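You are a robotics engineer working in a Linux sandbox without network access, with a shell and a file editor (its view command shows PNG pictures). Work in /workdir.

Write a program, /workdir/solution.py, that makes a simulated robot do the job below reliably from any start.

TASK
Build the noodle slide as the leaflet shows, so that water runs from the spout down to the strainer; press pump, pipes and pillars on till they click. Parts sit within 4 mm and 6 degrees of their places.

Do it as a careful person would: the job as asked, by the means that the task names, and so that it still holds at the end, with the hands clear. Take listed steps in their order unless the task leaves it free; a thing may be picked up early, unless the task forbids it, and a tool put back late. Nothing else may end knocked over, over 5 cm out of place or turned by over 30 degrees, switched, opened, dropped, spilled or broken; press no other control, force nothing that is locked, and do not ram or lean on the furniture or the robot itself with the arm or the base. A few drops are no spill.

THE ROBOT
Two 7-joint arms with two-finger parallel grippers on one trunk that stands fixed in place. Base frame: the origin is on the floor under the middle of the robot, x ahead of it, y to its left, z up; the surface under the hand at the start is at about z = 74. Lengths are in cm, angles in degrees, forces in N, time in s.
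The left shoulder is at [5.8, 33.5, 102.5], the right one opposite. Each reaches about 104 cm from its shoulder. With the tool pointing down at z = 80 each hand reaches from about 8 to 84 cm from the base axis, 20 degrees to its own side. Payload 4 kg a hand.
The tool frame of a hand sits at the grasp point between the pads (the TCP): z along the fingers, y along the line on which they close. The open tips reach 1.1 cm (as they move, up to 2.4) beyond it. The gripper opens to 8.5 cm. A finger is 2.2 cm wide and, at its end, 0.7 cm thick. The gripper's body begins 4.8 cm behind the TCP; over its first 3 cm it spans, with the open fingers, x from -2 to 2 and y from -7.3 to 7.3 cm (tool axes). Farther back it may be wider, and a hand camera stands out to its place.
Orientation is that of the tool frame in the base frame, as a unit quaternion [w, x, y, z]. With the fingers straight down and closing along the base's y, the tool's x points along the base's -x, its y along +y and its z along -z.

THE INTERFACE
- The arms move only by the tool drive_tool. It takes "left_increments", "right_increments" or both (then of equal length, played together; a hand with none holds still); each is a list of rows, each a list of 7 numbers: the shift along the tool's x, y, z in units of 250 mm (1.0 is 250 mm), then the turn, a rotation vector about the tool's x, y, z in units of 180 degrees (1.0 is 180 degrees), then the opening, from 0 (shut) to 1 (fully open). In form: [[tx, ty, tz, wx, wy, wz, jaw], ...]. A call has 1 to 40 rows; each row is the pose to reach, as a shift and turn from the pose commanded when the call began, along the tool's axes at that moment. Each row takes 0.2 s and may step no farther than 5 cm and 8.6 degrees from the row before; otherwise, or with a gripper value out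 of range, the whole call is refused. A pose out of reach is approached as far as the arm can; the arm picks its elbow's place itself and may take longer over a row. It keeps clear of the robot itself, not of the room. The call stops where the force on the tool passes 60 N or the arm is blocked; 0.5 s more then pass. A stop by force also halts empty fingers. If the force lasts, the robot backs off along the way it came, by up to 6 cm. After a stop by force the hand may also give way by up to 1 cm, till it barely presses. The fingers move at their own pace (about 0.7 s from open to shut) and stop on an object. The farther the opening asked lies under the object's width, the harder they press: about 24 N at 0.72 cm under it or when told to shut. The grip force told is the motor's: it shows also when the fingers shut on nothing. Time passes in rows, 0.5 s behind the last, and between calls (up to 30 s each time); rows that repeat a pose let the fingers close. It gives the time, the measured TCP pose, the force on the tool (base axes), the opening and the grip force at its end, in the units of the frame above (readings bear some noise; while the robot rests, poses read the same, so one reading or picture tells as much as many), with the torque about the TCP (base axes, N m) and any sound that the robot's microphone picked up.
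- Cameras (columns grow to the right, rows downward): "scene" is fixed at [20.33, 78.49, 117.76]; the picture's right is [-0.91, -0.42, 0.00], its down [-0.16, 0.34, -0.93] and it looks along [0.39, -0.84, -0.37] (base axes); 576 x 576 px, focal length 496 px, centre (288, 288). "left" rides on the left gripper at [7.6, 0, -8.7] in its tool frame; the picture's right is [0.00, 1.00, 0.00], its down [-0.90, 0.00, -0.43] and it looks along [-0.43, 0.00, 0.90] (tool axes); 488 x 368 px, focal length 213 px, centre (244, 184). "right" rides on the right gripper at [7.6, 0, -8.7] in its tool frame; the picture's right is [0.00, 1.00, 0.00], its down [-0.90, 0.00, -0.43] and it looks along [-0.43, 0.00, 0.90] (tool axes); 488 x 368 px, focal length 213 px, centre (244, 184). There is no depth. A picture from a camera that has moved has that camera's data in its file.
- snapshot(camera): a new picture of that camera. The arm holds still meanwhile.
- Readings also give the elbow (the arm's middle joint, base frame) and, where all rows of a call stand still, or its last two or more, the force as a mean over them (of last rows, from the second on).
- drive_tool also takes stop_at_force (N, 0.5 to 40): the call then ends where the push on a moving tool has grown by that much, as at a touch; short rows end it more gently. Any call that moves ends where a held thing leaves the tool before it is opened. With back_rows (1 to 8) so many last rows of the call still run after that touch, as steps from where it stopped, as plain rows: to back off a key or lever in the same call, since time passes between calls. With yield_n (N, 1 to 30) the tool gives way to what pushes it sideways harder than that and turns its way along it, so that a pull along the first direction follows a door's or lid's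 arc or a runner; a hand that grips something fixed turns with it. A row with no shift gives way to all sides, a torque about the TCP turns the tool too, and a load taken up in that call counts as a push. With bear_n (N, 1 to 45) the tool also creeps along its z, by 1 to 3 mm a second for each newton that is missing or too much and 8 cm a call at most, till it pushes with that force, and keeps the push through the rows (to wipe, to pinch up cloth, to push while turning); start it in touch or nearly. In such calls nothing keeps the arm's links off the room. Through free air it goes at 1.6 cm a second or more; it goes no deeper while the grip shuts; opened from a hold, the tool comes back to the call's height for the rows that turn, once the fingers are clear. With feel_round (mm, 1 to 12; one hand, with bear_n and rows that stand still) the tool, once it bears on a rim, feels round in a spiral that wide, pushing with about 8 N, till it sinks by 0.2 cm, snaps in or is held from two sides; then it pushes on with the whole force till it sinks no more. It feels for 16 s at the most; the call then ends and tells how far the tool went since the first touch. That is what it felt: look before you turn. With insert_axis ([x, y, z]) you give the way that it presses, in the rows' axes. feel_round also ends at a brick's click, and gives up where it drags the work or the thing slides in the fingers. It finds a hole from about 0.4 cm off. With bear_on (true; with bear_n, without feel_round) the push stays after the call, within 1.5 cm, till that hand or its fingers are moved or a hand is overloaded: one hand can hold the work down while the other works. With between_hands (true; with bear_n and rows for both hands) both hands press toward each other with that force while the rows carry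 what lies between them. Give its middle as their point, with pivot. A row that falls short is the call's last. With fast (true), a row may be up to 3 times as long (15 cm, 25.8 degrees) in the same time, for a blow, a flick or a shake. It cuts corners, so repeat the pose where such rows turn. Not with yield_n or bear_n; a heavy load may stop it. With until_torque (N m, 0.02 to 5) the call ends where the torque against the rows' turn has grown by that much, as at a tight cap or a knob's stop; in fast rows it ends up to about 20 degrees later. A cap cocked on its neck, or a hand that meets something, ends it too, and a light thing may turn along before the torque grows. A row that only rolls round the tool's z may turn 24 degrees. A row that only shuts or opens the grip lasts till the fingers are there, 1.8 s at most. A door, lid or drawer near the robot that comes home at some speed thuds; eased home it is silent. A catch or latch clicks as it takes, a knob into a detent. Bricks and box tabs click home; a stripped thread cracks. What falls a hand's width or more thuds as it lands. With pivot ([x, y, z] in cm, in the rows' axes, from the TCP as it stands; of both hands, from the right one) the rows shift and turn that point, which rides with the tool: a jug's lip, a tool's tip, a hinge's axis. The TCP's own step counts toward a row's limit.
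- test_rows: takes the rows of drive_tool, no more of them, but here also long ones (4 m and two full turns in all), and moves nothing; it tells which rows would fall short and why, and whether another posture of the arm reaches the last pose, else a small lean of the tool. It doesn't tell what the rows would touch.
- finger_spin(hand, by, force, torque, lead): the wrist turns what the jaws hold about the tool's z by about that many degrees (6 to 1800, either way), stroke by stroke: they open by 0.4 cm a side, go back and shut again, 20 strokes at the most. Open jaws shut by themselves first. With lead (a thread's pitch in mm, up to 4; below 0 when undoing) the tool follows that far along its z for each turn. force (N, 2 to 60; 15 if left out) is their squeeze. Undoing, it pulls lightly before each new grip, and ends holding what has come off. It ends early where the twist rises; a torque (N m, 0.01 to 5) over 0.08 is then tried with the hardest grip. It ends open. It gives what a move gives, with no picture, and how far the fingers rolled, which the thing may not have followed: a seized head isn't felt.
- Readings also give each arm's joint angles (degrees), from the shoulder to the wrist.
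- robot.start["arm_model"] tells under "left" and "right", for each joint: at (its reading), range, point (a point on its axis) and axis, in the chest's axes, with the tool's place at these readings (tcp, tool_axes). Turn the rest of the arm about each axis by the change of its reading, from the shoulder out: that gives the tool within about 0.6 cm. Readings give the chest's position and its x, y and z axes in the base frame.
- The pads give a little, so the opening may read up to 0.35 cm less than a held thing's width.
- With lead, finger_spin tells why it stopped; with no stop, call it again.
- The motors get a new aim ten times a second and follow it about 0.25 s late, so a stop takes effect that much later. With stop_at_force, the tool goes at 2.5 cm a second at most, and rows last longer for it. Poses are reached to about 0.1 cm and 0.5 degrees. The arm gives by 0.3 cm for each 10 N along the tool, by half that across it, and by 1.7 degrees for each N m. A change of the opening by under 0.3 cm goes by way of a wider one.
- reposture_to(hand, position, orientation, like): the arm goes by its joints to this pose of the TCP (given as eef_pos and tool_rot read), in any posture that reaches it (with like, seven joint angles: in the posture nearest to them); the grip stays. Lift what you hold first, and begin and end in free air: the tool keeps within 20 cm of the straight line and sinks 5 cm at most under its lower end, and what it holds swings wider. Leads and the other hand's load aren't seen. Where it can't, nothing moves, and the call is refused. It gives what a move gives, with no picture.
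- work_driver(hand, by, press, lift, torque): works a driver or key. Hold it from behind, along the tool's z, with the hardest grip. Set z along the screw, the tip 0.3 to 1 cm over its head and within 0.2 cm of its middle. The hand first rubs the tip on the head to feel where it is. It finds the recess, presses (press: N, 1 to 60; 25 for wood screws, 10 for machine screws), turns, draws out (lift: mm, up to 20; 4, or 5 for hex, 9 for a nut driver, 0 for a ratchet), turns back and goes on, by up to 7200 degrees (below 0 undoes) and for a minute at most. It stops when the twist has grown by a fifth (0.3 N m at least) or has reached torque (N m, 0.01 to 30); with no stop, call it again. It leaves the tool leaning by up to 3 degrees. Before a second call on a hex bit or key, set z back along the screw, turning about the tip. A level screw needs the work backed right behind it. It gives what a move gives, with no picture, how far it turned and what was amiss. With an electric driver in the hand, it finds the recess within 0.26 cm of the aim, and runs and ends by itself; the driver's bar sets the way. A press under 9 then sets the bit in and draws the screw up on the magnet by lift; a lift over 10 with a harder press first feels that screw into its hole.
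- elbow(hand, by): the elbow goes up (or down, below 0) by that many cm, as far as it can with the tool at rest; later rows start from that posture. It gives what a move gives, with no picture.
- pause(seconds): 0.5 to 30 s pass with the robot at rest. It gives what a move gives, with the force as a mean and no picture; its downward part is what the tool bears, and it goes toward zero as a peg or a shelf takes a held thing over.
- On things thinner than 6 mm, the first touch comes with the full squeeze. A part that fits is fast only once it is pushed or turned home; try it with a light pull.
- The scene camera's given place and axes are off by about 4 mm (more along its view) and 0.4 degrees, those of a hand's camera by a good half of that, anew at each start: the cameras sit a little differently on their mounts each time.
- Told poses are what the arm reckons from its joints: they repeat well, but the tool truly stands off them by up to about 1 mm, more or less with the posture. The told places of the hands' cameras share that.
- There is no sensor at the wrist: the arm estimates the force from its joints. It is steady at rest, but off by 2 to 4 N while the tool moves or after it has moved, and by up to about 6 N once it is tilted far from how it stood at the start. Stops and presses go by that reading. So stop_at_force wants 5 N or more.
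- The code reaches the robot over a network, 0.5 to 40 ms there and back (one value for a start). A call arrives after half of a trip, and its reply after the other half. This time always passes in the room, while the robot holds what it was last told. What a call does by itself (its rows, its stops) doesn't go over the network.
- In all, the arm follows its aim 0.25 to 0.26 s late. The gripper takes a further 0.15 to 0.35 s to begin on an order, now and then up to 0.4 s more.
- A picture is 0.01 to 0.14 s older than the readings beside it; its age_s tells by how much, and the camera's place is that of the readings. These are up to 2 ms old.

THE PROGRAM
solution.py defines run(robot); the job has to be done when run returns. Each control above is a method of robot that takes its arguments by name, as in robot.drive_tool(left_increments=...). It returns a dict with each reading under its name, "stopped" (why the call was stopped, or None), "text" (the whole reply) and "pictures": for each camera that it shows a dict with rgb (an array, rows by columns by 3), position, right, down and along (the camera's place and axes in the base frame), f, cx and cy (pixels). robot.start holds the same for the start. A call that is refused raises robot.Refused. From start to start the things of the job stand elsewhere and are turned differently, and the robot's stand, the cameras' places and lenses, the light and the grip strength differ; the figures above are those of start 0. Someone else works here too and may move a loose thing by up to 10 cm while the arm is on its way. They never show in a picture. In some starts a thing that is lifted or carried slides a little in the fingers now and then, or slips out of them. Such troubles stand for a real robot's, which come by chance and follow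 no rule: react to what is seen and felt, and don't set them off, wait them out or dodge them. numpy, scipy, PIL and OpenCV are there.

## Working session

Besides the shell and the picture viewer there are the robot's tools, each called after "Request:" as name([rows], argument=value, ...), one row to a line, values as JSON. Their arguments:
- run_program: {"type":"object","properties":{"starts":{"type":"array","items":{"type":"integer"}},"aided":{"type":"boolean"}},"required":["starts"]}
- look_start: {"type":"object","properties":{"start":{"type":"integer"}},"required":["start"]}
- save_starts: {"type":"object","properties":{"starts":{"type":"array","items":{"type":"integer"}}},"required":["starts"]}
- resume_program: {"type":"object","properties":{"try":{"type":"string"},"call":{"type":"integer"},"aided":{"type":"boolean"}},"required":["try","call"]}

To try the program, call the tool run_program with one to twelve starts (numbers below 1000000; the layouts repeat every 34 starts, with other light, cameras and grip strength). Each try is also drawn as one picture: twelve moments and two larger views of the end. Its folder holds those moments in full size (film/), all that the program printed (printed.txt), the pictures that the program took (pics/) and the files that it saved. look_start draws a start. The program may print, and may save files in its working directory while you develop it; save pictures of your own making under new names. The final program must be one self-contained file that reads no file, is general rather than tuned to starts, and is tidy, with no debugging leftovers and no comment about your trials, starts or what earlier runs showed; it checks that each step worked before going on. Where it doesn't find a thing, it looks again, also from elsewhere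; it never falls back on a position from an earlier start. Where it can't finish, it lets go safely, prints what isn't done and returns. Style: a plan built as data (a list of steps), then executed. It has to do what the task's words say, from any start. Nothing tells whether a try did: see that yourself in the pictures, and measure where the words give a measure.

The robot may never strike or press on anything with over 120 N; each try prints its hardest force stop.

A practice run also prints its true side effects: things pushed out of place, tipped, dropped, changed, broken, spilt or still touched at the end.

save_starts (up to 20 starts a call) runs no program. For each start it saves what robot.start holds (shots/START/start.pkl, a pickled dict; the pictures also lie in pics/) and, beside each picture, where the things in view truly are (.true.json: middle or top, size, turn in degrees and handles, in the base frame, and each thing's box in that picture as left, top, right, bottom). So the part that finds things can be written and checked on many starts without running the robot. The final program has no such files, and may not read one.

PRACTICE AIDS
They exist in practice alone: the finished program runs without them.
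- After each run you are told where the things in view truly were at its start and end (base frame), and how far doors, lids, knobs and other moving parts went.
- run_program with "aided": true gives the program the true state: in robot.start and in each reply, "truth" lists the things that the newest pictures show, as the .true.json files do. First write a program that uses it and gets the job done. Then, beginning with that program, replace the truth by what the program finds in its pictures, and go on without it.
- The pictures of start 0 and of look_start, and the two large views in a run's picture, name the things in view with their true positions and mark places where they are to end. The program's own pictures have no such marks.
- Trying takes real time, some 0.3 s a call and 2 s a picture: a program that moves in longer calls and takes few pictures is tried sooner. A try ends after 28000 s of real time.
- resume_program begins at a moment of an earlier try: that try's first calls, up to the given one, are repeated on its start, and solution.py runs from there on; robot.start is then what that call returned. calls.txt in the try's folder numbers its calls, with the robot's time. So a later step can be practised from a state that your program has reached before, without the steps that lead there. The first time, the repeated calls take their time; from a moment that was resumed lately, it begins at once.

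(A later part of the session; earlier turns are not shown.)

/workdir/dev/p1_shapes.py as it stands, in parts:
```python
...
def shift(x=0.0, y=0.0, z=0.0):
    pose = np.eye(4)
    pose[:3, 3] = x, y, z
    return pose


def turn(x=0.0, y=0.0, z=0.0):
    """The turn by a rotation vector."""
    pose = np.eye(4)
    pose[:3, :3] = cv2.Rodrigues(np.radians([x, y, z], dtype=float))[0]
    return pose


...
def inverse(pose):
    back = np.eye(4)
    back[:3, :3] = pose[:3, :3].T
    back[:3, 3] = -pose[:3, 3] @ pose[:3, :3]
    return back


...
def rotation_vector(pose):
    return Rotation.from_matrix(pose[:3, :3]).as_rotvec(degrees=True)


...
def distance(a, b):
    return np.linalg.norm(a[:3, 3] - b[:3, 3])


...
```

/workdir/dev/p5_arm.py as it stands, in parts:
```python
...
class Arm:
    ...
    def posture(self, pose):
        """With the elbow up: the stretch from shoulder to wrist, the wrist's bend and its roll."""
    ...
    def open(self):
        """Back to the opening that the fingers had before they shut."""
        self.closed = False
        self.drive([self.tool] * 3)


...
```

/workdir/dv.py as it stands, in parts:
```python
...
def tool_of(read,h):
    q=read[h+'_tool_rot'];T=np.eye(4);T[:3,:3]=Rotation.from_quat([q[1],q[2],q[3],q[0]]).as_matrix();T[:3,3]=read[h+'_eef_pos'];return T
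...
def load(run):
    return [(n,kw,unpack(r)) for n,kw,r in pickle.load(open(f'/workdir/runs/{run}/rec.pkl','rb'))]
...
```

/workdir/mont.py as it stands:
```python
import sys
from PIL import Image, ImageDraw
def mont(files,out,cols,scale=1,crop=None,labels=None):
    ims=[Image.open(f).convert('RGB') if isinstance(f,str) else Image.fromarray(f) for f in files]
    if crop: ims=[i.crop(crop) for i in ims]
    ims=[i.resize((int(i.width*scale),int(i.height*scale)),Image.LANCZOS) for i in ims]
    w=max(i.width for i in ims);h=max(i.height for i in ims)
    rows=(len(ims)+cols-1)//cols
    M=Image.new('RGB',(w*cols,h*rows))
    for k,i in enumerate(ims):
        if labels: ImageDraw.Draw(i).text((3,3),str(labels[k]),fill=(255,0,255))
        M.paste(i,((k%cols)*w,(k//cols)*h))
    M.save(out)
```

```bash
cd /workdir && cat dev/p7*.py dev/p8*.py dev/rec.py
```

```text
# ---------------------------------------------------------------- choosing grips and ways

Grip = namedtuple("Grip", "cost pose opening firm")  # pose: of the tool, in the part's frame; firm: fit for pressing
Transfer = namedtuple("Transfer", "cost arm part grip pick_spin place_spin")
APPROACH = 7.0


def clearance(boxes, pose, points):
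    """The least distance, up to 4 cm, from boxes at a pose to the points."""
    local = (points - np.float32(pose[:3, 3])) @ np.float32(pose[:3, :3])
    local = local[((local > boxes[:, 0].min(0) - 4) & (local < boxes[:, 1].max(0) + 4)).all(1)]
    gaps = np.maximum(np.maximum(boxes[:, :1] - local, local - boxes[:, 1:]), 0)
    return np.sqrt(np.sum(gaps ** 2, 2).min(initial=16.0))


def lowest(boxes, pose):
    return pose[2, 3] + np.minimum(boxes[:, 0] * pose[2, :3], boxes[:, 1] * pose[2, :3]).sum(1).min()


def spins(kind):
    """The turns about its own axis after which a part looks the same."""
    return np.arange(0, 360, kind.period or 15)


def backed(pose, by=APPROACH):
    return pose @ shift(z=-by)


def grips(kind, whim):
    """The ways to hold a part, the plainest first; whim shuffles them for another try."""
    random = np.random.default_rng(whim)
    yaws = {CHUTE: (0, 180), SPOUT: (0, 15, -15, 30, -30, 180, 165, 195, 150, 210)}.get(kind, (0,))
    ways = [(0, 0, 0)] + [(0, 0, back) for back in (1.2, 2.2)]
    if kind is CHUTE:
        ways += [(roll, 0, 0) for roll in (8, -8, 16, -16)] + [(0, along, 0) for along in (2, -2, 4, -4, 6.5, -6.5)]
    found = []
    for yaw, pitch, (roll, along, back), spare in itertools.product(yaws, range(-48, 49, 6), ways, (1.5, 0.7)):
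        if not back or abs(pitch) >= 36:
            cost = abs(pitch) / 12 + abs(wrapped(yaw, 180)) / 60 + abs(roll) / 4 + abs(along) + back + 2 * (1.5 - spare)
            pose = shift(along, 0, kind.height - 0.07 * along) @ turn(z=yaw) @ turn(y=pitch) @ turn(x=roll) @ DOWN
            found.append(Grip(cost + whim * random.random(), backed(pose, back), min(kind.width + spare, FULLY_OPEN),
                              abs(along) <= 2 and not back))
    return sorted(found, key=lambda grip: grip.cost)


def strain(arm, pose):
    """How awkward the pose is for the arm; infinite where it is out of reach."""
    stretch, bend, roll = arm.posture(pose)
    if stretch > LONGEST_STRETCH or not 12 < bend < 110 or abs(roll) > 148 or pose[1, 3] * arm.side < -28:
        return np.inf
    return max(0, abs(roll) - 110) / 30 + max(0, 25 - bend) / 8 + max(0, stretch - 70) / 2 + abs(roll) / 400


def crowding(arm, pose, boxes, ground, points):
    """How tight the hand's way to the pose is; infinite where it would touch something."""
    gap = 4.0 if lowest(boxes, pose) > ground + 0.25 else 0.0
    way = [backed(pose, by) for by in (0, 2, 4.5, APPROACH)] + [shift(z=z) @ backed(pose) for z in (4, 9, 15)]
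    for step in way + [shift(z=z) @ pose for z in (3, 7)]:
        if gap < 0.25:
            return np.inf
        gap = min(gap, clearance(boxes, arm.leaned(step), points))
    return 3 * max(0, 1.6 - gap) ** 2 if gap >= 0.25 else np.inf


def best_spin(scene, arm, kind, pose, grip, points, limit=np.inf):
    """(cost, spin): the best way to have the hand at the grip on a part at this pose."""
    ground = TABLE + FLOOR * scene.in_basin(pose[:3, 3])
    boxes = hand_boxes(grip.opening)
    near = points[np.linalg.norm(points[:, :2] - pose[:2, 3], axis=1) < 36]
    choice = limit, None
    for cost, spin in sorted((strain(arm, pose @ turn(z=spin) @ grip.pose), spin) for spin in spins(kind)):
        if cost >= choice[0]:
            break
        cost += crowding(arm, pose @ turn(z=spin) @ grip.pose, boxes, ground, near)
        if cost < choice[0]:
            choice = cost, spin
    return choice


def plan_transfer(scene, arms, parts, goal, whim=0, firm=True):
    """The easiest way to bring one of the parts to the goal in one grip, or None."""
    choice, limit = None, np.inf
    for part in parts:
        points = scene.points(part)
        for grip, arm in itertools.product(grips(part.kind, whim), arms):
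            room = limit - grip.cost
            if room <= 0:
                break
            if (firm and not grip.firm) or min(strain(arm, goal @ turn(z=spin) @ grip.pose) for spin in spins(part.kind)) >= room:
                continue
            pick, pick_spin = best_spin(scene, arm, part.kind, part.pose, grip, points, room)
            if pick_spin is not None:
                place, place_spin = best_spin(scene, arm, part.kind, goal, grip, points, room - pick)
                if place_spin is not None:
                    limit = grip.cost + pick + place
                    choice = Transfer(limit, arm, part, grip, pick_spin, place_spin)
    return choice


def stations(scene, part):
    """Poses in which the part could stand on free table, the roomiest first."""
    points, mesh = scene.points(part), part.kind.mesh
    places = lattice(scene.table[0] + (-17, 7), scene.table[1] + (-44, 44), 3.0, TABLE)
    places = places[~scene.in_basin(places)]
    room = cKDTree(points[:, :2]).query(places[:, :2])[0]
    places = places[np.argsort(np.abs(places[:, 1]) / 20 - np.minimum(room, 11))]
    while len(places):
        for pose in placings(np.eye(4), places[:1], range(0, part.kind.period or 1, 45)):
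            if clearance(np.array([(mesh.low, mesh.high)]), pose, points) > 2.5:
                yield pose
        places = places[np.linalg.norm(places - places[0], axis=1) > 7]


def plan_detour(scene, arms, parts, goal, whim):
    """(transfer, station) that sets one of the parts down where it is easier to take, else a neighbour in its way."""
    def gap(other):
        return min(distance(other.pose, part.pose) for part in parts)

    neighbours = sorted((other for other in scene.loose() if other.pose is not None and other not in parts
                         and gap(other) < 18), key=lambda other: gap(other) - other.kind.mesh.high[2] / 3)
    fallback = None
    for mover in parts + neighbours:
        if not plan_transfer(scene, arms, [mover], mover.pose, firm=False):
            continue
        for station in itertools.islice(stations(scene, mover), 40):
            transfer = plan_transfer(scene, arms, [mover], station, whim, firm=False)
            if transfer:
                home, mover.pose = mover.pose, station
                helps = plan_transfer(scene, arms, [mover] if mover in parts else parts, goal)
                mover.pose = home
                if helps:
                    return transfer, station
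                if mover not in parts:
                    fallback = fallback or (transfer, station)
                    break
    if not fallback:
        raise Setback(f"no grip on the {parts[0].kind.name} is within reach")
    return fallback


def plan_way(arm, goal, opening, points):
    """Three legs to the goal: up, across at the least height that is clear, and down."""
    bodies, floor = [(hand_boxes(max(opening, arm.width)), np.eye(4))], TABLE + 22
    if arm.held:
        bodies, floor = bodies + [(np.array([(arm.held.kind.mesh.low, arm.held.kind.mesh.high)]), arm.hold)], TABLE
    for height in np.arange(max(min(arm.tool[2, 3], goal[2, 3]), floor), 126, 2.0):
        start, end = (shift(z=max(height - pose[2, 3], 0)) @ pose for pose in (arm.tool, goal))
        across = [arm.leaned(start)] + arm.swing(start, end)
        dense = [across[0]] + [pose for a, b in zip(across, across[1:]) for pose in between(a, b, 2.3)]
        if all(clearance(boxes, pose @ offset, points) > 2.4 and lowest(boxes, pose @ offset) > TABLE + 2
               for pose in dense for boxes, offset in bodies):
            up, down = ([arm.leaned(pose) for pose in between(a, b, 3.0) if distance(a, b) > 0]
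                        for a, b in ((arm.tool, start), (end, goal)))
            return up, across[1:], down
    raise Setback("there is no clear way")


# ---------------------------------------------------------------- doing the steps

SURVEY = turn(z=180) @ turn(y=25) @ DOWN
HOVER = 2.0
TOUCH, PUSH, PRESS = 8.0, 12.0, 24.0
TRIES = 8


class Builder:
    def __init__(self, robot):
        self.arms = [Arm(robot, "left"), Arm(robot, "right")]
        self.scene = Scene()
        self.surveys = 0
        self.scene.find_basin([Picture(robot.start["pictures"][arm.name], arm.width, arm.mount) for arm in self.arms])

    # -------- getting about

    def travel(self, arm, goal, opening=None):
        opening = opening or arm.opening
        up, across, down = plan_way(arm, goal, opening, self.scene.points(arm.held))
        arm.move(up)
        arm.opening = opening
        arm.move(across)
        arm.move(down)

    def park(self, arm):
        rest = shift(36, 52 * arm.side, 108) @ turn(z=180 + 25 * arm.side) @ DOWN
        if distance(arm.tool, rest) > 2:
            self.travel(arm, rest)

    def make_way_for(self, arm):
        self.park(self.arms[arm is self.arms[0]])

    # -------- looking

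    def survey(self):
        """Pictures of the whole table from above, each time from other places."""
        pictures = []
        dx, dy = 5 * min(self.surveys, 1) * np.cos(2.4 * self.surveys + np.array([0, np.pi / 2]))
        self.surveys += 1
        for arm in self.arms:
            self.make_way_for(arm)
            far = 30 if arm.side > 0 else -40
            for x, y in ((-8, far), (15, far), (12, 8 * arm.side), (-8, 16 * arm.side)):
                self.travel(arm, arm.leaned(shift(*self.scene.table + (x + dx, y + dy, 34)) @ SURVEY), FULLY_OPEN)
                pictures.append(arm.look())
        return pictures

    def basin_views(self, views):
        """Pictures of the basin from (yaw, slant, gap), or from as much farther as is clear."""
        pictures = []
        points, boxes = self.scene.points(), hand_boxes(FULLY_OPEN)
        for arm in self.arms[::-1]:
            self.make_way_for(arm)
            for yaw, slant, nearest in views:
                for gap in range(nearest, 50, 3):
                    pose = arm.leaned(camera_pose(self.scene.basin[:3, 3], 180 + yaw * arm.side, slant, gap))
                    if min(clearance(boxes, arm.leaned(shift(z=z) @ pose), points) for z in (0, 5, 10)) > 3.5:
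                        self.travel(arm, pose, FULLY_OPEN)
                        pictures.append(arm.look())
                        break
        return pictures

    def prepare(self):
        pictures = self.survey()
        self.scene.calibrate(self.arms, pictures)
        self.scene.find_leaflet(pictures)
        self.scene.find_parts(pictures)
        self.scene.calibrate(self.arms, pictures + self.basin_views(((40, 20, 26), (0, 5, 20), (-100, -10, 18))))

    def confirm(self, part, picture, tolerance):
        """The part has to be seen where the hand is heading."""
        expected = part.pose
        self.scene.relocate(part, picture)
        if part.pose is None or distance(part.pose, expected) > tolerance:
            raise Setback(f"the {part.kind.name} isn't where it was")

    def check_hold(self, arm, picture):
        """Measures how the part lies in the fingers now."""
        kind, view = arm.held.kind, inverse(picture.pose) @ arm.tool
        x, support = fit_with_jumps(kind.mesh, [picture], lambda x: [view @ twist(x) @ arm.hold],
                                    (0.08, 0.03, 0.04, 0.2, 0.5, 0.5), (0.35, 0, 0.35, 0, 4, 6 * (kind is SPOUT)))
        arm.hold = twist(x) @ arm.hold
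        arm.held.pose = arm.tool @ arm.hold
        if support < 0.12:
            raise Setback(f"the {kind.name} has shifted in the fingers")
        return x, support

    # -------- handling

    def pick(self, transfer):
        arm, part, kind, grip = transfer.arm, transfer.part, transfer.part.kind, transfer.grip
        part.pose = part.pose @ turn(z=transfer.pick_spin)
        self.make_way_for(arm)
        self.travel(arm, arm.leaned(backed(part.pose @ grip.pose)), grip.opening)
        picture = arm.look()
        self.scene.follow_parts(picture)
        self.confirm(part, picture, 1.0)
        aim = part.pose @ grip.pose
        arm.move([arm.leaned(backed(aim, APPROACH - 1))])
        if arm.drive([arm.leaned(pose) for pose in between(arm.tool, aim, 1.0)], stop_at_force=TOUCH + 1):
            raise Setback(f"the hand touched something on its way to the {kind.name}")
        arm.move([aim])
        self.confirm(part, arm.look(), 0.6)
        arm.shut()
        if abs(arm.width - kind.width) > 0.5:
            raise Setback(f"the fingers missed the {kind.name}")
        pose, _ = fit_on_table(kind.mesh, part.pose, [arm.look()], self.scene.solids(part), spread=(0.2, 0.2, 4))
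        part.pose = arm.source = kind.alike(pose, arm.tool @ inverse(grip.pose))
        arm.held, arm.hold = part, inverse(arm.tool) @ part.pose

    def lower(self, arm, aim, depth):
        """Lowers the tool to the aim and a little beyond, till the part touches."""
        arm.move([shift(z=depth + 0.7) @ aim])
        arm.drive(between(arm.tool, shift(z=-0.7) @ aim, 0.25), stop_at_force=TOUCH)
        if arm.is_empty():
            raise Setback(f"the {arm.held.kind.name} slipped out of the fingers")

    def let_go(self, arm):
        if arm.held:
            arm.held.pose = None if arm.is_empty() else arm.tool @ arm.hold
        arm.held = None
        arm.open()
        arm.move([arm.leaned(pose) for pose in between(arm.tool, backed(arm.tool), 1.5)])

    def set_down(self, arm, pose):
        part = arm.held
        self.travel(arm, arm.leaned(shift(z=HOVER + 1) @ pose @ inverse(arm.hold)))
        try:
            self.check_hold(arm, arm.look())
        finally:
            self.lower(arm, pose @ inverse(arm.hold), 0.5)
            self.let_go(arm)
        self.scene.relocate(part, arm.look())

    def seat(self, arm, step, spin):
        """One go at fitting the held part. Returns whether it clicked or sank to its seat."""
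        def aim():
            return self.scene.basin @ step.place @ turn(z=spin) @ inverse(arm.hold)

        def gap():
            return arm.tool[2, 3] - aim()[2, 3]

        def home():
            return "snap" in arm.heard if step.clicks else gap() < min(0.55 * step.depth, 0.7)

        def bear(force, **options):
            arm.drive([arm.tool] * 8, bear_n=force, insert_axis=(-arm.tool[2, :3]).tolist(), **options)

        self.travel(arm, arm.leaned(shift(z=step.depth + HOVER) @ aim()))
        picture = arm.look()
        self.check_hold(arm, picture)
        self.scene.track_basin([picture])
        if clearance(hand_boxes(arm.width), aim(), self.scene.points(arm.held)) < 0.1:
            raise Setback(f"the {step.kind.name} lies too crooked in the fingers")
        arm.heard = ""
        self.lower(arm, aim(), step.depth)
        if not home():
            bear(PUSH)
        if not home() and gap() > 0.55 * step.depth:
            bear(TOUCH, feel_round=5)
        if not home() and step.clicks and gap() < 0.7 * step.depth:
            bear(PRESS)
        return home()

    def check_seat(self, part, step, pictures):
        """Takes the part as seated if the pictures show it so."""
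        self.scene.track_basin(pictures)
        seat = step.kind.alike(self.scene.basin @ step.place, part.pose)
        found = self.scene.measure(part, seat, pictures)
        error = inverse(seat) @ step.kind.alike(found.pose, seat)
        middle = apply(error, step.kind.mesh.middle * UP) - step.kind.mesh.middle * UP
        sits = np.hypot(*middle[:2]) < 0.4 and middle[2] < 0.8 and lean(error) < 4.5 and abs(heading(error)) < 4.5
        if step.clicks or (sits and found.quality > 0.7 * SURE):
            part.step = step
            self.scene.set_basin(self.scene.basin)
        else:
            part.pose = found.pose if found.quality > SURE else None
            raise Setback(f"the {part.kind.name} doesn't sit right")
        return middle, lean(error), heading(error), found.quality

    # -------- steps

    def attempt(self, step, whim):
        scene = self.scene
        parts, goal = [part for part in scene.loose(step.kind) if part.pose is not None], scene.basin @ step.place
        if not parts:
            raise Setback(f"the {step.kind.name} isn't to be seen")
        transfer = plan_transfer(scene, self.arms, parts, goal, whim)
        if not transfer:
            transfer, station = plan_detour(scene, self.arms, parts, goal, whim)
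            self.pick(transfer)
            self.set_down(transfer.arm, station @ turn(z=transfer.place_spin))
            return
        self.pick(transfer)
        if not any(self.seat(transfer.arm, step, transfer.place_spin) for _ in range(3)):
            raise Setback(f"the {step.kind.name} doesn't go on")
        self.let_go(transfer.arm)
        self.check_seat(transfer.part, step, [transfer.arm.look()])

    def free_hands(self):
        """Puts back what is held and lifts the hands clear."""
        for arm in self.arms:
            if arm.held and not arm.is_empty():
                self.set_down(arm, arm.source)
            elif arm.held or clearance(hand_boxes(arm.width), arm.tool, self.scene.points()) < 2 or arm.tool[2, 3] < TABLE + 8:
                self.let_go(arm)

    def recover(self):
        self.free_hands()
        pictures = self.survey()
        if not self.scene.track_basin(pictures):
            self.scene.find_basin(pictures)
        self.scene.find_parts(pictures)

    def carry_out(self, step):
        troubles = 0
        for _ in range(TRIES):
            try:
                if troubles > self.recovered:
                    self.recover()
                    self.recovered = troubles
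                self.attempt(step, troubles // 2)
            except Setback as setback:
                print(f"{step.text}: {setback}")
                troubles += 1
            if any(part.step is step for part in self.scene.parts):
                return True
        return False


def run(robot):
    builder = Builder(robot)
    builder.prepare()
    for step in PLAN:
        builder.recovered = 0
        if not builder.carry_out(step):
            print("not done:", step.text)
            builder.free_hands()
            break
    builder.basin_views(((40, 25, 40), (-60, 25, 40)))
    for arm in builder.arms:
        builder.park(arm)


import pickle, time, traceback
np.set_printoptions(precision=2, suppress=True, linewidth=200)
TRACE = []
class Recorder:
    def __init__(s, robot):
        s._r = robot; s.start = robot.start; s.Refused = robot.Refused; s.log = [('start', {}, s._pack(robot.start))]
    def _pack(s, rep):
        rep = dict(rep)
        if rep.get('pictures'):
            rep['pictures'] = {c: {**p, 'rgb': cv2.imencode('.png', np.asarray(p['rgb']))[1].tobytes()} for c, p in rep['pictures'].items()}
        return rep
    def __getattr__(s, name):
        def call(**kw):
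            rep = getattr(s._r, name)(**kw); s.log.append((name, kw, s._pack(rep)))
            opts = {k: v for k, v in kw.items() if not k.endswith('increments') and k not in ('camera', 'insert_axis')}
            if name != 'snapshot' and (opts or rep.get('stopped') or rep.get('heard')):
                h = 'left' if 'left_increments' in kw else 'right'
                say(f"      {opts} -> {rep.get(h + '_eef_pos')} F{rep.get(h + '_force')} w{rep.get(h + '_grip_width')} {(rep.get('stopped') or '')[:70]} {rep.get('heard') or ''}")
            return rep
        return call
def say(*a): TRACE.append(f'[{len(REC.log) - 1}] ' + ' '.join(map(str, a)))
def show(v):
    if isinstance(v, np.ndarray) and v.shape == (4, 4): return f'<{v[:3, 3]} yaw{heading(v):.1f} lean{lean(v):.1f}>'
    if isinstance(v, Transfer): return f'T({v.cost:.1f} {v.arm.name} {v.part.kind.name} {show(v.part.pose)} tilt{lean(v.grip.pose @ DOWN):.0f} o{v.grip.opening:.1f} {v.grip.pose[:3, 3]} {v.pick_spin} {v.place_spin})'
    if isinstance(v, Step): return v.text
    if isinstance(v, Part): return v.kind.name
    if isinstance(v, Arm): return v.name
    if isinstance(v, (tuple, list)): return '(' + ' '.join(map(show, v)) + ')'
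    if isinstance(v, (float, np.floating)): return f'{v:.2f}'
    if isinstance(v, (Picture, Builder, Scene)): return ''
    return str(v)
def spy(owner, name, before=False, after=None):
    get, put = (owner.get, owner.__setitem__) if isinstance(owner, dict) else (lambda n: getattr(owner, n, None), lambda n, v: setattr(owner, n, v))
    f = get(name)
    if f is None: return
    def g(*a, **k):
        if before: say(name, *map(show, a))
        t = time.time()
        try: r = f(*a, **k)
        except Setback as e:
            say('   !!', name, e); raise
        if not before or r is not None or after: say('   ', name, '->', show(r) if r is not None else '', after(*a) if after else '', f'{time.time() - t:.0f}s' if time.time() - t > 3 else '')
        return r
    put(name, g)
spy(Builder, 'attempt', True)
spy(Builder, 'recover', True)
spy(Builder, 'pick', True, lambda b, t, *a: f'w{t.arm.width} hold {show(t.grip.pose @ t.arm.hold) if t.arm.held else None}')
for n in ('check_hold', 'check_seat', 'set_down'): spy(Builder, n)
spy(Builder, 'seat', after=lambda b, arm, step, spin: 'gap %.2f' % (arm.tool - b.scene.basin @ step.place @ turn(z=spin) @ inverse(arm.hold))[2, 3])
spy(globals(), 'plan_detour')
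spy(Scene, 'relocate', after=lambda s, p, *a: p.kind.name + show(p.pose))
spy(Scene, 'track_basin', after=lambda s, *a: show(s.basin))
spy(Scene, 'calibrate', after=lambda s, arms, p: show(s.basin) + str(arms[0].mount) + str(arms[1].mount))
spy(Scene, 'find_parts', after=lambda s, *a: ' '.join(f'{p.kind.name}:{None if p.pose is None else p.pose[:2, 3].round(1)}' for p in s.loose()))
_run = run
def run(robot):
    global REC
    REC = Recorder(robot)
    try: _run(REC)
    except BaseException: say(traceback.format_exc()); raise
    finally:
        pickle.dump(REC.log, open('rec.pkl', 'wb')); open('trace.txt', 'w').write('\n'.join(TRACE) + '\n')
```

```bash
cd /workdir && cat dv.py t18.py chk.py ed.py; ls runs/016_start9 runs/016_start9/film; tail -40 runs/016_start9/trace.txt | cut -c1-260
```

```text
import pickle,json,glob,sys,time
from mont import *
def lib(*names):
    return ''.join(open(f'/workdir/dev/{n}.py').read() for n in names)
exec(compile(lib('p1_shapes','p2_kit','p3_sight','p4_search','p5_arm','p6_scene','p7_plan'),'lib','exec'))
def tool_of(read,h):
    q=read[h+'_tool_rot'];T=np.eye(4);T[:3,:3]=Rotation.from_quat([q[1],q[2],q[3],q[0]]).as_matrix();T[:3,3]=read[h+'_eef_pos'];return T
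def mkpic(l,mount,gains=None):
    return Picture(l['pic'],l['read'][l['cam']+'_grip_width'],mount[l['cam']],gains and gains[l['cam']])
def overlay(pic,solids,scale=3,crop=None,pad=14,free=True):
    im=cv2.resize(np.clip(pic.rgb,0,255).astype(np.uint8),None,fx=scale,fy=scale,interpolation=cv2.INTER_CUBIC)
    vs=[(m,inverse(pic.pose)@T) for m,T in solids];allp=[]
    for m,v in vs:
        pts,n,_=outline(pic,m,v,(),2.0)
        if not len(pts): continue
        P=apply(v,pts);px=pic.pixels(P)
        ok=unhidden(P,vs)&(pic.shows(px)|(not free));allp.append(px[ok])
        for u in px[ok]: cv2.circle(im,tuple(int(k) for k in (u+.5)*scale*16-8),10,(255,0,255),-1,cv2.LINE_AA,4)
    if free:
        cs,_=cv2.findContours(cv2.resize(pic.free,None,fx=scale,fy=scale,interpolation=cv2.INTER_NEAREST),cv2.RETR_LIST,cv2.CHAIN_APPROX_NONE);cv2.drawContours(im,cs,-1,(0,255,255),1)
    if crop is True and allp and len(allp[0]):
        a=allp[0];lo=np.maximum(a.min(0)-pad,0)*scale;hi=(a.max(0)+pad)*scale
        im=im[int(lo[1]):int(hi[1]),int(lo[0]):int(hi[0])]
    elif crop and crop is not True: im=im[crop[1]*scale:crop[3]*scale,crop[0]*scale:crop[2]*scale]
    return im.copy()
MESH=dict(pump=PUMP,sleeve=SLEEVE,pot=POT,strainer=STRAINER,green=GREEN_PIPE,brown=BROWN_PIPE,red=RED_PILLAR,yellow=YELLOW_PILLAR,blue=BLUE_PILLAR,white=WHITE_PILLAR,chute=CHUTE,spout=SPOUT);KIND=dict(MESH);MESH={k:v.mesh for k,v in KIND.items()}
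NAMES={'green chute':'chute','blue filter sleeve':'sleeve','water spout':'spout','noodle strainer':'strainer','red relish pot':'pot','red pillar':'red','yellow pillar':'yellow','blue pillar':'blue','white pillar':'white','little white pump':'pump','long green pipe':'green','short brown pipe':'brown'}
def truepose(t):
    k=NAMES[t['name']];m=MESH[k]
    return k,shift(t['centre'][0],t['centre'][1],t['foot_top_z'][0])@turn(z=t['yaw'])@shift(-m.middle[0],0,0)
def start_truth(i):
    T={}
    for c in ['scene','right','left']:
        for t in json.load(open(f'/workdir/shots/{i}/pics/000_{c}.true.json'))['things']: T[(t['name'],tuple(t['centre']))]=t
    return [truepose(t) for t in T.values() if t['name'] in NAMES]
def render_labels(pic,solids,step=1):
    lab=np.full((pic.height,pic.width),-1);dep=np.full(lab.shape,np.inf);who=np.full(lab.shape,-1)
    for k,(m,T) in enumerate(solids):
        v=inverse(pic.pose)@T;P=apply(v,m.vertices)
        if (P[:,2]<1).any(): continue
        px=pic.pixels(P);lo=np.maximum(np.floor(px.min(0)),0).astype(int);hi=np.minimum(np.ceil(px.max(0))+1,(pic.width,pic.height)).astype(int)
        if (hi<=lo).any(): continue
        X,Y=np.meshgrid(np.arange(lo[0],hi[0]),np.arange(lo[1],hi[1]));X=X.ravel();Y=Y.ravel();C=apply(v,m.corners)
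        front=np.sum(C[:,0]*(m.normals@v[:3,:3].T),1)<0;C=C[front];col=m.colours[front]
        for a in range(0,len(X),8000):
            x,y=X[a:a+8000],Y[a:a+8000]
            d,f=first_hits(np.stack([(x-pic.centre[0])/pic.focal,(y-pic.centre[1])/pic.focal,x*0+1.],1),C)
            ok=d<dep[y,x];dep[y[ok],x[ok]]=d[ok];lab[y[ok],x[ok]]=col[f[ok]];who[y[ok],x[ok]]=k
    return lab,who

PAL=np.array([(40,40,60),(255,255,255),(255,0,0),(255,255,0),(0,0,255),(0,220,255),(0,160,0),(170,255,120),(130,60,0),(230,150,60),(255,200,255)],float)
def classes(pic):
    k=pic.shades.argmax(0);w=pic.shades.max(0)[...,None]
    return (PAL[k]*w+np.array([128,128,128])*(1-w)).astype(np.uint8)*pic.free[...,None]

def unpack(rep):
    rep=dict(rep)
    if rep.get('pictures'): rep['pictures']={c:{**p,'rgb':cv2.imdecode(np.frombuffer(p['rgb'],np.uint8),1)} for c,p in rep['pictures'].items()}
    return rep
def load(run):
    return [(n,kw,unpack(r)) for n,kw,r in pickle.load(open(f'/workdir/runs/{run}/rec.pkl','rb'))]
def run_mount(run):
    import re,os
    f=f'/workdir/runs/{run}/trace.txt'
    if not os.path.exists(f): return None
    l=[l for l in open(f) if 'calibrate' in l][-1];a=re.findall(r'\[([^\]]*)\]',l)[-2:]
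    return {h:np.array(v.split(),float) for h,v in zip(('left','right'),a)}
def run_pictures(run,mount=None):
    mount=mount or run_mount(run)
    L=load(run);s=L[0][2];mount=mount or {h:np.zeros(6) for h in('left','right')}
    w={h:s[h+'_grip_width'] for h in mount};g={h:Picture(s['pictures'][h],w[h],mount[h]).gains for h in mount};out=[]
    for k,(n,kw,r) in enumerate(L):
        for h in mount: w[h]=r.get(h+'_grip_width',w[h])
        if n=='snapshot':
            h=kw['camera'];p=Picture(r['pictures'][h],min(w[h],8.5),mount[h],g[h]);p.hand=h;p.w=w[h];p.call=k;p.truth=r.get('truth');out.append(p)
    return out,mount
from dv import *
# t18.py run:call,call ... -> montage of program pictures
ims=[];lab=[]
for a in sys.argv[1:]:
    run,cs=a.split(':');L=pickle.load(open(f'runs/{run}/rec.pkl','rb'))
    for c in map(int,cs.split(',')):
        while L[c][0]!='snapshot': c-=1
        ims.append(unpack(L[c][2])['pictures'][L[c][1]['camera']]['rgb']);lab.append(f'{run} {c}')
mont(ims,'v/a.png',min(3,len(ims)),1.0,labels=lab)
# verdict from the truth in an aided run: every part against its place in the basin's frame (basin fitted to the four pillars)
from dv import *
import re
def verdict(run):
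    L=pickle.load(open(f'runs/{run}/rec.pkl','rb'));T=[]
    for n,kw,r in L[::-1][:14]:
        for t in r.get('truth') or []:
            if t['name'] in NAMES and not any(u['name']==t['name'] and np.linalg.norm(np.subtract(u['centre'],t['centre']))<1.5 for u in T): T.append(t)
    P=[(truepose(t),t['tilt']) for t in T];pl={k:p for (k,p),_ in P if k in POSTS or k=='pump'};ref={**POSTS,'pump':PUMP_PEG}
    pl={k:p for k,p in pl.items() if abs(p[2,3]-74.6)<.15}
    if len(pl)<3: return 'too few fast parts'
    a=np.array([ref[k] for k in pl]);b=np.array([p[:2,3] for p in pl.values()]);a0,b0=a-a.mean(0),b-b.mean(0)
    B=turn(z=np.degrees(np.arctan2(np.sum(a0[:,0]*b0[:,1]-a0[:,1]*b0[:,0]),np.sum(a0*b0))));B[:3,3]=(*(b.mean(0)-B[:2,:2]@a.mean(0)),74)
    bad=[];wd=wy=0
    for st in PLAN:
        c=[(distance(p,B@st.place),p,tl) for (k,p),tl in P if KIND[k] is st.kind]
        if not c: bad.append('unseen '+st.kind.name);continue
        d,p,tl=min(c,key=lambda v:v[0]);y=abs(wrapped(heading(p)-heading(B@st.place),st.kind.period)) if st.kind.period else 0
        if d>.35 or y>4.5 or tl>3: bad.append(f'{st.kind.name} d{d:.2f} y{y:.0f} t{tl}')
        else: wd,wy=max(wd,d),max(wy,y)
    return f'{"OK" if not bad else bad} worst {wd:.2f}cm {wy:.1f}deg basin yaw {heading(B):.1f}'
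for pat in sys.argv[1:]:
  for d in sorted(glob.glob(f'runs/{pat}*')):
    run=d[5:];tr=open(d+'/trace.txt').read()
    jumps=[m for m in re.findall(r'\[(\d+)\]\s+check_hold -> \(\[([^\]]*)\] ([\d.]+)',tr) if (np.abs(np.array(m[1].split(),float))>(.2,.2,.22,2,2,2)).any() or float(m[2])<.28]
    q=[float(x) for x in re.findall(r'check_seat -> .* ([\d.]+)\)',tr)]
    print(run,verdict(run),'feels',tr.count('feel_round'),'minq',min(q,default=0))
    for m in jumps: print('     slide',m[0],np.array(m[1].split(),float),m[2])
    for l in tr.split('\n'):
        if re.search(r'!! (attempt|recover)|left the tool|thud|Error|plan_detour|seat -> False|passed its|blocked',l): print('    ',l[:170])
def sub(f,*pairs):
    f='/workdir/dev/'+f+'.py' if '.' not in f else f
    s=open(f).read()
    for a,b in zip(pairs[::2],pairs[1::2]):
        assert a in s,(f,a);s=s.replace(a,b)
    open(f,'w').write(s)
runs/016_start9:
calls.txt
film
film.png
pics
printed.txt
rec.pkl
solution.py
trace.txt

runs/016_start9/film:
00_0s.png
01_25s.png
02_63s.png
03_88s.png
04_114s.png
05_143s.png
06_190s.png
07_236s.png
08_294s.png
09_362s.png
10_472s.png
11_574s.png
         ~~~~^^^^^
  File "solution.py", line 1302, in run
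    if not builder.carry_out(step):
           ~~~~~~~~~~~~~~~~~^^^^^^
  File "solution.py", line 1288, in carry_out
    self.attempt(step, troubles // 2)
    ~~~~~~~~~~~~^^^^^^^^^^^^^^^^^^^^^
  File "solution.py", line 1349, in g
    try: r = f(*a, **k)
             ~^^^^^^^^^
  File "solution.py", line 1260, in attempt
    self.pick(transfer)
    ~~~~~~~~~^^^^^^^^^^
  File "solution.py", line 1349, in g
    try: r = f(*a, **k)
             ~^^^^^^^^^
  File "solution.py", line 1163, in pick
    self.confirm(part, picture, 1.0)
    ~~~~~~~~~~~~^^^^^^^^^^^^^^^^^^^^
  File "solution.py", line 1139, in confirm
    self.scene.relocate(part, picture)
    ~~~~~~~~~~~~~~~~~~~^^^^^^^^^^^^^^^
  File "solution.py", line 1349, in g
    try: r = f(*a, **k)
             ~^^^^^^^^^
  File "solution.py", line 887, in relocate
    other = self.search(part, [picture], places[np.linalg.norm(places - part.pose[:3, 3], axis=1) < 13])
  File "solution.py", line 866, in search
    spins, proposals(kind.mesh, pictures, poses, lambda pose, x: slid(pose, x * (1, 1, 12)), others, 4))])
           ~~~~~~~~~^^^^^^^^^^^^^^^^^^^^^^^^^^^^^^^^^^^^^^^^^^^^^^^^^^^^^^^^^^^^^^^^^^^^^^^^^^^^^^^^^^^
  File "solution.py", line 581, in proposals
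    maps = [contrast_maps(picture, mesh, poses[:, :3, 3].mean(0), others) for picture in pictures]
            ~~~~~~~~~~~~~^^^^^^^^^^^^^^^^^^^^^^^^^^^^^^^^^^^^^^^^^^^^^^^^
  File "solution.py", line 569, in contrast_maps
    blur = 1 + 2 * int(2.2 * np.median(mesh.high - mesh.low) * picture.focal
                   ~~~^^^^^^^^^^^^^^^^^^^^^^^^^^^^^^^^^^^^^^^^^^^^^^^^^^^^^^
                       / max(np.linalg.norm(point - picture.pose[:3, 3]), 10) / 2)
                       ^^^^^^^^^^^^^^^^^^^^^^^^^^^^^^^^^^^^^^^^^^^^^^^^^^^^^^^^^^^
ValueError: cannot convert float NaN to integer
```

```bash
cd /workdir && for r in 9 14; do echo == $r; awk '/attempt set the spout/{f=1} f' runs/016_start$r/trace.txt | head -28 | cut -c1-240; done; python t18.py 016_start9:365,369,372,376 016_start14:384,391
```

```text
== 9
== 14
```

View /workdir/v/a.png

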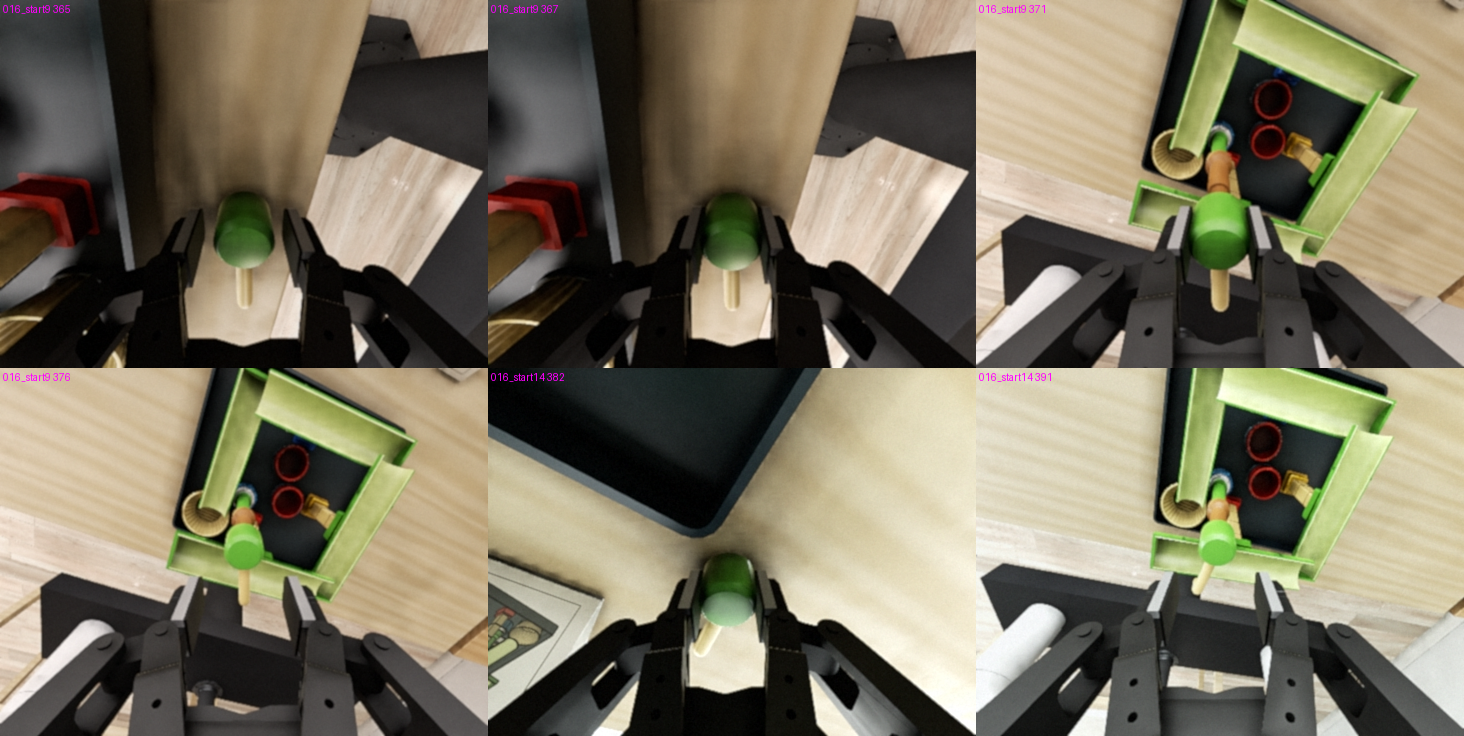

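```bash
cd /workdir && for r in 9 14; do echo == $r; grep -n "spout" runs/016_start$r/trace.txt | head -3 | cut -c1-100; awk '/attempt.*set the spout/{f=1} f' runs/016_start$r/trace.txt | head -24 | cut -c1-240; done; python chk.py 016_start9 016_start14
```

```text
== 9
2:[20]     find_parts ->  chute:[52.7 35.7] chute:[81.8 40.1] chute:[43.6 35.2] chute:[61.4 38.1] re
197:[356] attempt  set the spout on the brown pipe, over the top chute 0
198:[356] pick  T(0.3 left spout <[37.01  8.21 74.  ] yaw95.6 lean0.0> tilt0 o4.7 [0.  0.  2.9] 0 0)
[356] attempt  set the spout on the brown pipe, over the top chute 0
[356] pick  T(0.3 left spout <[37.01  8.21 74.  ] yaw95.6 lean0.0> tilt0 o4.7 [0.  0.  2.9] 0 0)
[361]     relocate ->  spout<[37.16  8.18 74.  ] yaw96.9 lean0.0> 
[363]       {'stop_at_force': 9.0} -> [37.15, 8.22, 76.91] F[0.5, 1.4, -0.3] w4.68  
[365]     relocate ->  spout<[37.13  8.22 74.  ] yaw30.2 lean0.0> 
[367]     pick ->  w3.2 hold <[ 0.14 -0.03 -0.08] yaw-66.7 lean0.1> 10s
[371]     check_hold -> ([ 0.02 -0.02 -0.02  0.02  0.41  0.01] 0.57)  
[371]     track_basin -> True <[56.39  7.03 74.  ] yaw0.0 lean0.0> 
[373]       {'stop_at_force': 8.0} -> [51.97, 11.52, 98.45] F[0.1, 1.7, -0.6] w3.2 stopped in row 11 (left hand): the force on the tool changed by as muc 
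[373]     seat -> True gap -0.12 11s
[376]     track_basin -> True <[56.37  7.04 74.  ] yaw0.1 lean0.0> 
[376]    !! check_seat the spout doesn't sit right
[376]    !! attempt the spout doesn't sit right
[376] recover 
[393]     track_basin -> True <[56.45  7.02 74.  ] yaw0.0 lean0.0> 
[393]     find_parts ->  spout:[52.  11.6] 
[393] attempt  set the spout on the brown pipe, over the top chute 0
[393] pick  T(0.1 left spout <[51.98 11.56 95.59] yaw148.6 lean1.2> tilt0 o4.7 [0.  0.  2.9] 0 0)
[396] Traceback (most recent call last):
  File "solution.py", line 1369, in run
    try: _run(REC)
         ~~~~^^^^^
  File "solution.py", line 1302, in run
    if not builder.carry_out(step):
== 14
2:[20]     find_parts ->  chute:[53.6 20.5] chute:[73.8 28.6] chute:[60.3 24. ] chute:[44.4 24.5] re
189:[342] attempt  set the spout on the brown pipe, over the top chute 0
190:[342] pick  T(0.8 left spout <[67.91 12.6  74.  ] yaw29.9 lean0.0> tilt0 o4.7 [0.  0.  2.9] 0 0)
[342] attempt  set the spout on the brown pipe, over the top chute 0
[342] pick  T(0.8 left spout <[67.91 12.6  74.  ] yaw29.9 lean0.0> tilt0 o4.7 [0.  0.  2.9] 0 0)
[347]     relocate ->  spout<[68.24 12.48 74.  ] yaw30.1 lean0.0> 
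[349]       {'stop_at_force': 9.0} -> [68.14, 12.47, 76.75] F[1.2, -0.1, 1.7] w4.68  
[351]     relocate ->  spout<[73.58  9.65 74.  ] yaw-3.3 lean0.0> 
[351]    !! pick the spout isn't where it was
[351]    !! attempt the spout isn't where it was
[351] recover 
[371]     track_basin -> True <[56.56 -7.98 74.  ] yaw0.1 lean0.0> 
[371]     find_parts ->  spout:[73.5  9.6] 
[371] attempt  set the spout on the brown pipe, over the top chute 0
[371] pick  T(2.0 left spout <[73.54  9.61 74.  ] yaw1.4 lean0.0> tilt6 o4.7 [0.  0.  2.9] 0 0)
[376]     relocate ->  spout<[73.49  9.62 74.  ] yaw0.9 lean0.0> 
[378]       {'stop_at_force': 9.0} -> [73.48, 9.69, 76.75] F[0.4, 1.3, 0.6] w4.72  
[380]     relocate ->  spout<[73.53  9.57 74.  ] yaw-26.5 lean0.0> 
[382]     pick ->  w3.2 hold <[ 0.07  0.01 -0.15] yaw-29.0 lean0.3> 12s
[386]     check_hold -> ([ 0.    0.01  0.   -0.01  0.18  0.01] 0.59)  
[386]     track_basin -> True <[56.56 -7.95 74.  ] yaw0.1 lean0.0> 
[388]       {'stop_at_force': 8.0} -> [52.14, -3.5, 98.6] F[-0.4, 0.3, 0.9] w3.2 stopped in row 11 (left hand): the force on the tool changed by as muc 
[388]     seat -> True gap -0.05 12s
[391]     track_basin -> True <[56.56 -7.95 74.  ] yaw0.1 lean0.0> 
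[391]    !! check_seat the spout doesn't sit right
[391]    !! attempt the spout doesn't sit right
[391] recover 
016_start9 ['spout d0.05 y68 t0'] worst 0.10cm 1.0deg basin yaw 0.0 feels 0 minq 0.26
     [161]     plan_detour -> (T(6.0 right white pillar <[ 79.4  -17.21  74.  ] yaw-25.8 lean0.0> tilt12 o4.7 [0.  0.  2.9] 180 270) <[ 39.65 -19.03  74.  ] yaw0.0 lean0.0>)  
     [376]    !! attempt the spout doesn't sit right
     ValueError: cannot convert float NaN to integer
016_start14 ['spout d0.03 y37 t0'] worst 0.11cm 2.0deg basin yaw 0.0 feels 0 minq 0.22
     [351]    !! attempt the spout isn't where it was
     [391]    !! attempt the spout doesn't sit right
     ValueError: cannot convert float NaN to integer
```

```bash
cd /workdir && cat > t22.py <<'E'
from dv import *
np.set_printoptions(precision=1,suppress=True,linewidth=220)
for a in sys.argv[1:]:
    run,rg=a.split(':');lo,hi=map(int,rg.split('-'));L=pickle.load(open(f'runs/{run}/rec.pkl','rb'))
    for c in range(lo,hi+1):
        n,kw,r=L[c]
        if n=='snapshot': print(c,'snap');continue
        h='left' if 'left_increments' in kw or kw.get('hand')=='left' else 'right'
        if n!='drive_tool': print(c,n,kw,r['text'][:200]);continue
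        p=[x for x in L[:c] if h+'_eef_pos' in x[2]][-1][2];T0=tool_of(p,h);row=kw[h+'_increments'][-1]
        G=T0@shift(*np.array(row[:3])*25)@turn(*np.array(row[3:6])*180);T=tool_of(r,h)
        class R: start=None
        arm=Arm.__new__(Arm);arm.shoulder=np.array([5.8,33.5 if h=='left' else -33.5,102.5])
        print(c,h,len(kw[h+'_increments']),'goal',G[:3,3],'z',G[:3,2].round(2),'post',np.array(arm.posture(G)),'err %.1f %.1f'%(distance(T,G),np.linalg.norm(rotation_vector(inverse(T)@G))),'J',np.array(r[h+'_joint angles']),'E',np.array(r[h+'_elbow']),(r['stopped'] or '')[:60])
E
grep -n "fell short" runs/016_start{3,11,35}/trace.txt | cut -c1-120 | head -30; python t22.py 016_start11:350-364 016_start35:190-202
```

```text
runs/016_start3/trace.txt:160:[372]    !! recover the right hand fell short of its aim
runs/016_start3/trace.txt:185:    raise Setback(f"the {self.name} hand fell short of its aim")
runs/016_start3/trace.txt:186:<run_path>.Setback: the left hand fell short of its aim
runs/016_start11/trace.txt:196:[363]    !! pick the left hand fell short of its aim
runs/016_start11/trace.txt:197:[363]    !! attempt the left hand fell short of its aim
runs/016_start11/trace.txt:203:[384]    !! pick the left hand fell short of its aim
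runs/016_start11/trace.txt:204:[384]    !! attempt the left hand fell short of its aim
runs/016_start11/trace.txt:210:[405]    !! pick the left hand fell short of its aim
runs/016_start11/trace.txt:211:[405]    !! attempt the left hand fell short of its aim
runs/016_start11/trace.txt:213:[420]    !! recover the right hand fell short of its aim
runs/016_start11/trace.txt:215:[435]    !! recover the right hand fell short of its aim
runs/016_start11/trace.txt:245:    raise Setback(f"the {self.name} hand fell short of its aim")
runs/016_start11/trace.txt:246:<run_path>.Setback: the right hand fell short of its aim
runs/016_start35/trace.txt:93:[201]    !! attempt the right hand fell short of its aim
runs/016_start35/trace.txt:95:[203]    !! recover the right hand fell short of its aim
runs/016_start35/trace.txt:97:[205]    !! recover the right hand fell short of its aim
runs/016_start35/trace.txt:103:[226]    !! pick the right hand fell short of its aim
runs/016_start35/trace.txt:104:[226]    !! attempt the right hand fell short of its aim
runs/016_start35/trace.txt:121:[264]    !! attempt the right hand fell short of its aim
runs/016_start35/trace.txt:123:[266]    !! recover the right hand fell short of its aim
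350 snap
351 right 9 goal [ 53.1 -41.2 103.2] z [ 0.  0. -1.] post [57.4 77.5  0.1] err 0.2 0.0 J [  7.2  24.7  26.8  79.5 -11.2  78.4  10.3] E [ 23.8 -31.4 140.6] 
352 right 13 goal [ 47.   11.4 103.1] z [ 0.  0. -1.] post [68.6 92.6 47.5] err 0.4 0.3 J [ 52.5  43.8  15.2  45.  -10.4  92.1 -42. ] E [ 24.3 -10.1 132.7] 
353 right 3 goal [47.  11.4 96.8] z [ 0.  0. -1.] post [65.9 81.6 47.5] err 0.2 0.2 J [ 54.2  44.6  16.3  54.8 -11.4  81.9 -41. ] E [ 23.8  -9.2 132.3] 
354 snap
355 right 1 goal [47.  11.4 95.6] z [ 0.  0. -1.] post [65.3 79.1 47.8] err 0.1 0.4 J [ 54.4  44.2  16.2  57.8 -11.4  78.6 -40.6] E [ 23.6  -9.4 132.5] 
356 right 12 goal [47.1 11.4 92.8] z [ 0.  0. -1.] post [64.4 74.9 47.8] err 0.8 0.1 J [ 54.3  45.2  15.9  59.6 -11.5  76.1 -40.5] E [ 24.  -9. 132.] stopped in row 12 (right hand): the force on the tool change
357 right 3 goal [47.  11.4 93.6] z [ 0.  0. -1.] post [64.6 76.  47.8] err 0.0 0.0 J [ 54.3  45.2  15.9  59.6 -11.5  76.1 -40.5] E [ 23.9  -9.  132. ] 
358 right 5 goal [ 47.   11.4 100.6] z [ 0.  0. -1.] post [67.2 87.3 47.8] err 0.1 0.0 J [ 53.6  43.3  16.   50.2 -10.8  87.2 -41.7] E [ 23.6 -10.  133. ] 
359 snap
360 right 1 goal [ 47.   11.4 102.6] z [ 0.  0. -1.] post [68.2 91.1 47.8] err 0.1 0.0 J [ 53.3  43.3  15.9  46.8 -10.8  90.6 -42. ] E [ 23.8 -10.1 133. ] 
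361 right 15 goal [ 36. -52. 108.] z [-0.  0. -1.] post [50.8 80.1 -6.5] err 0.4 0.2 J [ 9.3  7.2 48.3 94.  -5.4 81.3 14.8] E [ 11.8 -32.8 144.2] 
362 left 22 goal [29.7 36.6 96. ] z [ 0.2  0.2 -0.9] post [ 28.7  45.8 111.3] err 0.1 0.2 J [ 12.3 -11.8   2.2 137.3  20.9  45.7 112.7] E [ -2.3  35.4 143.7] 
363 left 5 goal [29.7 36.6 83.6] z [ 0.2  0.2 -0.9] post [20.2 15.1 50.3] err 5.9 0.3 J [-25.7  -0.8 -34.5 145.2  31.4  27.7 100.5] E [  4.9  33.2 144.5] 
364 left 3 goal [29.8 36.7 96. ] z [ 0.2  0.2 -0.9] post [ 28.7  45.7 110.8] err 0.0 0.0 J [-23.  -12.6 -25.6 136.6  11.5  42.7 126. ] E [ -3.   29.9 143.5] 
190 snap
191 right 3 goal [ 57.7 -42.8  82.2] z [ 0. -0. -1.] post [53.6 49.5 -4.7] err 0.1 0.6 J [137.5 -55.2 124.6  88.6  49.1  63.3 -30.2] E [ 32.3 -55.  126.9] 
192 snap
193 right 3 goal [ 57.6 -42.8  90.2] z [-0.  0. -1.] post [56.  61.7 -4.5] err 0.1 0.0 J [135.8 -49.6 119.3  83.6  44.   72.9 -26.5] E [ 29.8 -54.  130.1] 
194 right 9 goal [52.1 -4.1 90.1] z [-0. -0. -1.] post [58.  64.   3.5] err 0.4 0.4 J [175.2 -66.7  92.6  80.5  66.7  91.3 -46.7] E [ 44.4 -35.  119.7] 
195 right 1 goal [52.1 -4.1 89.4] z [-0. -0. -1.] post [57.8 63.   3.5] err 0.7 0.3 J [175.4 -65.1  95.5  80.4  64.6  89.1 -45.6] E [ 43.9 -34.8 120.8] 
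196 snap
197 right 1 goal [52.1 -4.2 88.2] z [-0. -0. -1.] post [57.4 61.2  3. ] err 0.3 0.6 J [175.4 -70.1  90.9  81.   70.1  92.1 -47.9] E [ 45.3 -35.  117.4] 
198 right 12 goal [52.1 -4.1 85.4] z [-0.  0. -1.] post [56.6 57.2  3.2] err 1.1 0.1 J [175.4 -70.   93.9  82.7  69.7  88.8 -47.9] E [ 45.3 -35.  117.5] 
199 right 8 goal [52.  -4.2 86.5] z [-0.  0. -1.] post [56.7 58.3  3.1] err 0.3 0.1 J [175.5 -70.3  94.2  82.6  69.7  88.6 -47.9] E [ 45.4 -34.9 117.3] 
200 right 3 goal [52.1 -4.2 86.2] z [-0.  0. -1.] post [56.8 58.1  3. ] err 0.0 0.1 J [175.4 -70.2  94.2  82.5  69.6  88.6 -47.8] E [ 45.4 -34.9 117.3] 
201 right 5 goal [52.1 -4.2 93.2] z [-0.  0. -1.] post [58.9 68.2  2.9] err 2.7 0.5 J [175.5 -64.8  95.1  79.5  64.1  89.7 -45.1] E [ 43.8 -34.8 120.9] 
202 right 3 goal [52.2 -4.3 90.5] z [-0.  0. -1.] post [58.  64.1  3.1] err 0.0 0.1 J [175.5 -64.9  95.   79.5  64.2  89.7 -45.1] E [ 43.8 -34.8 120.9] 
```

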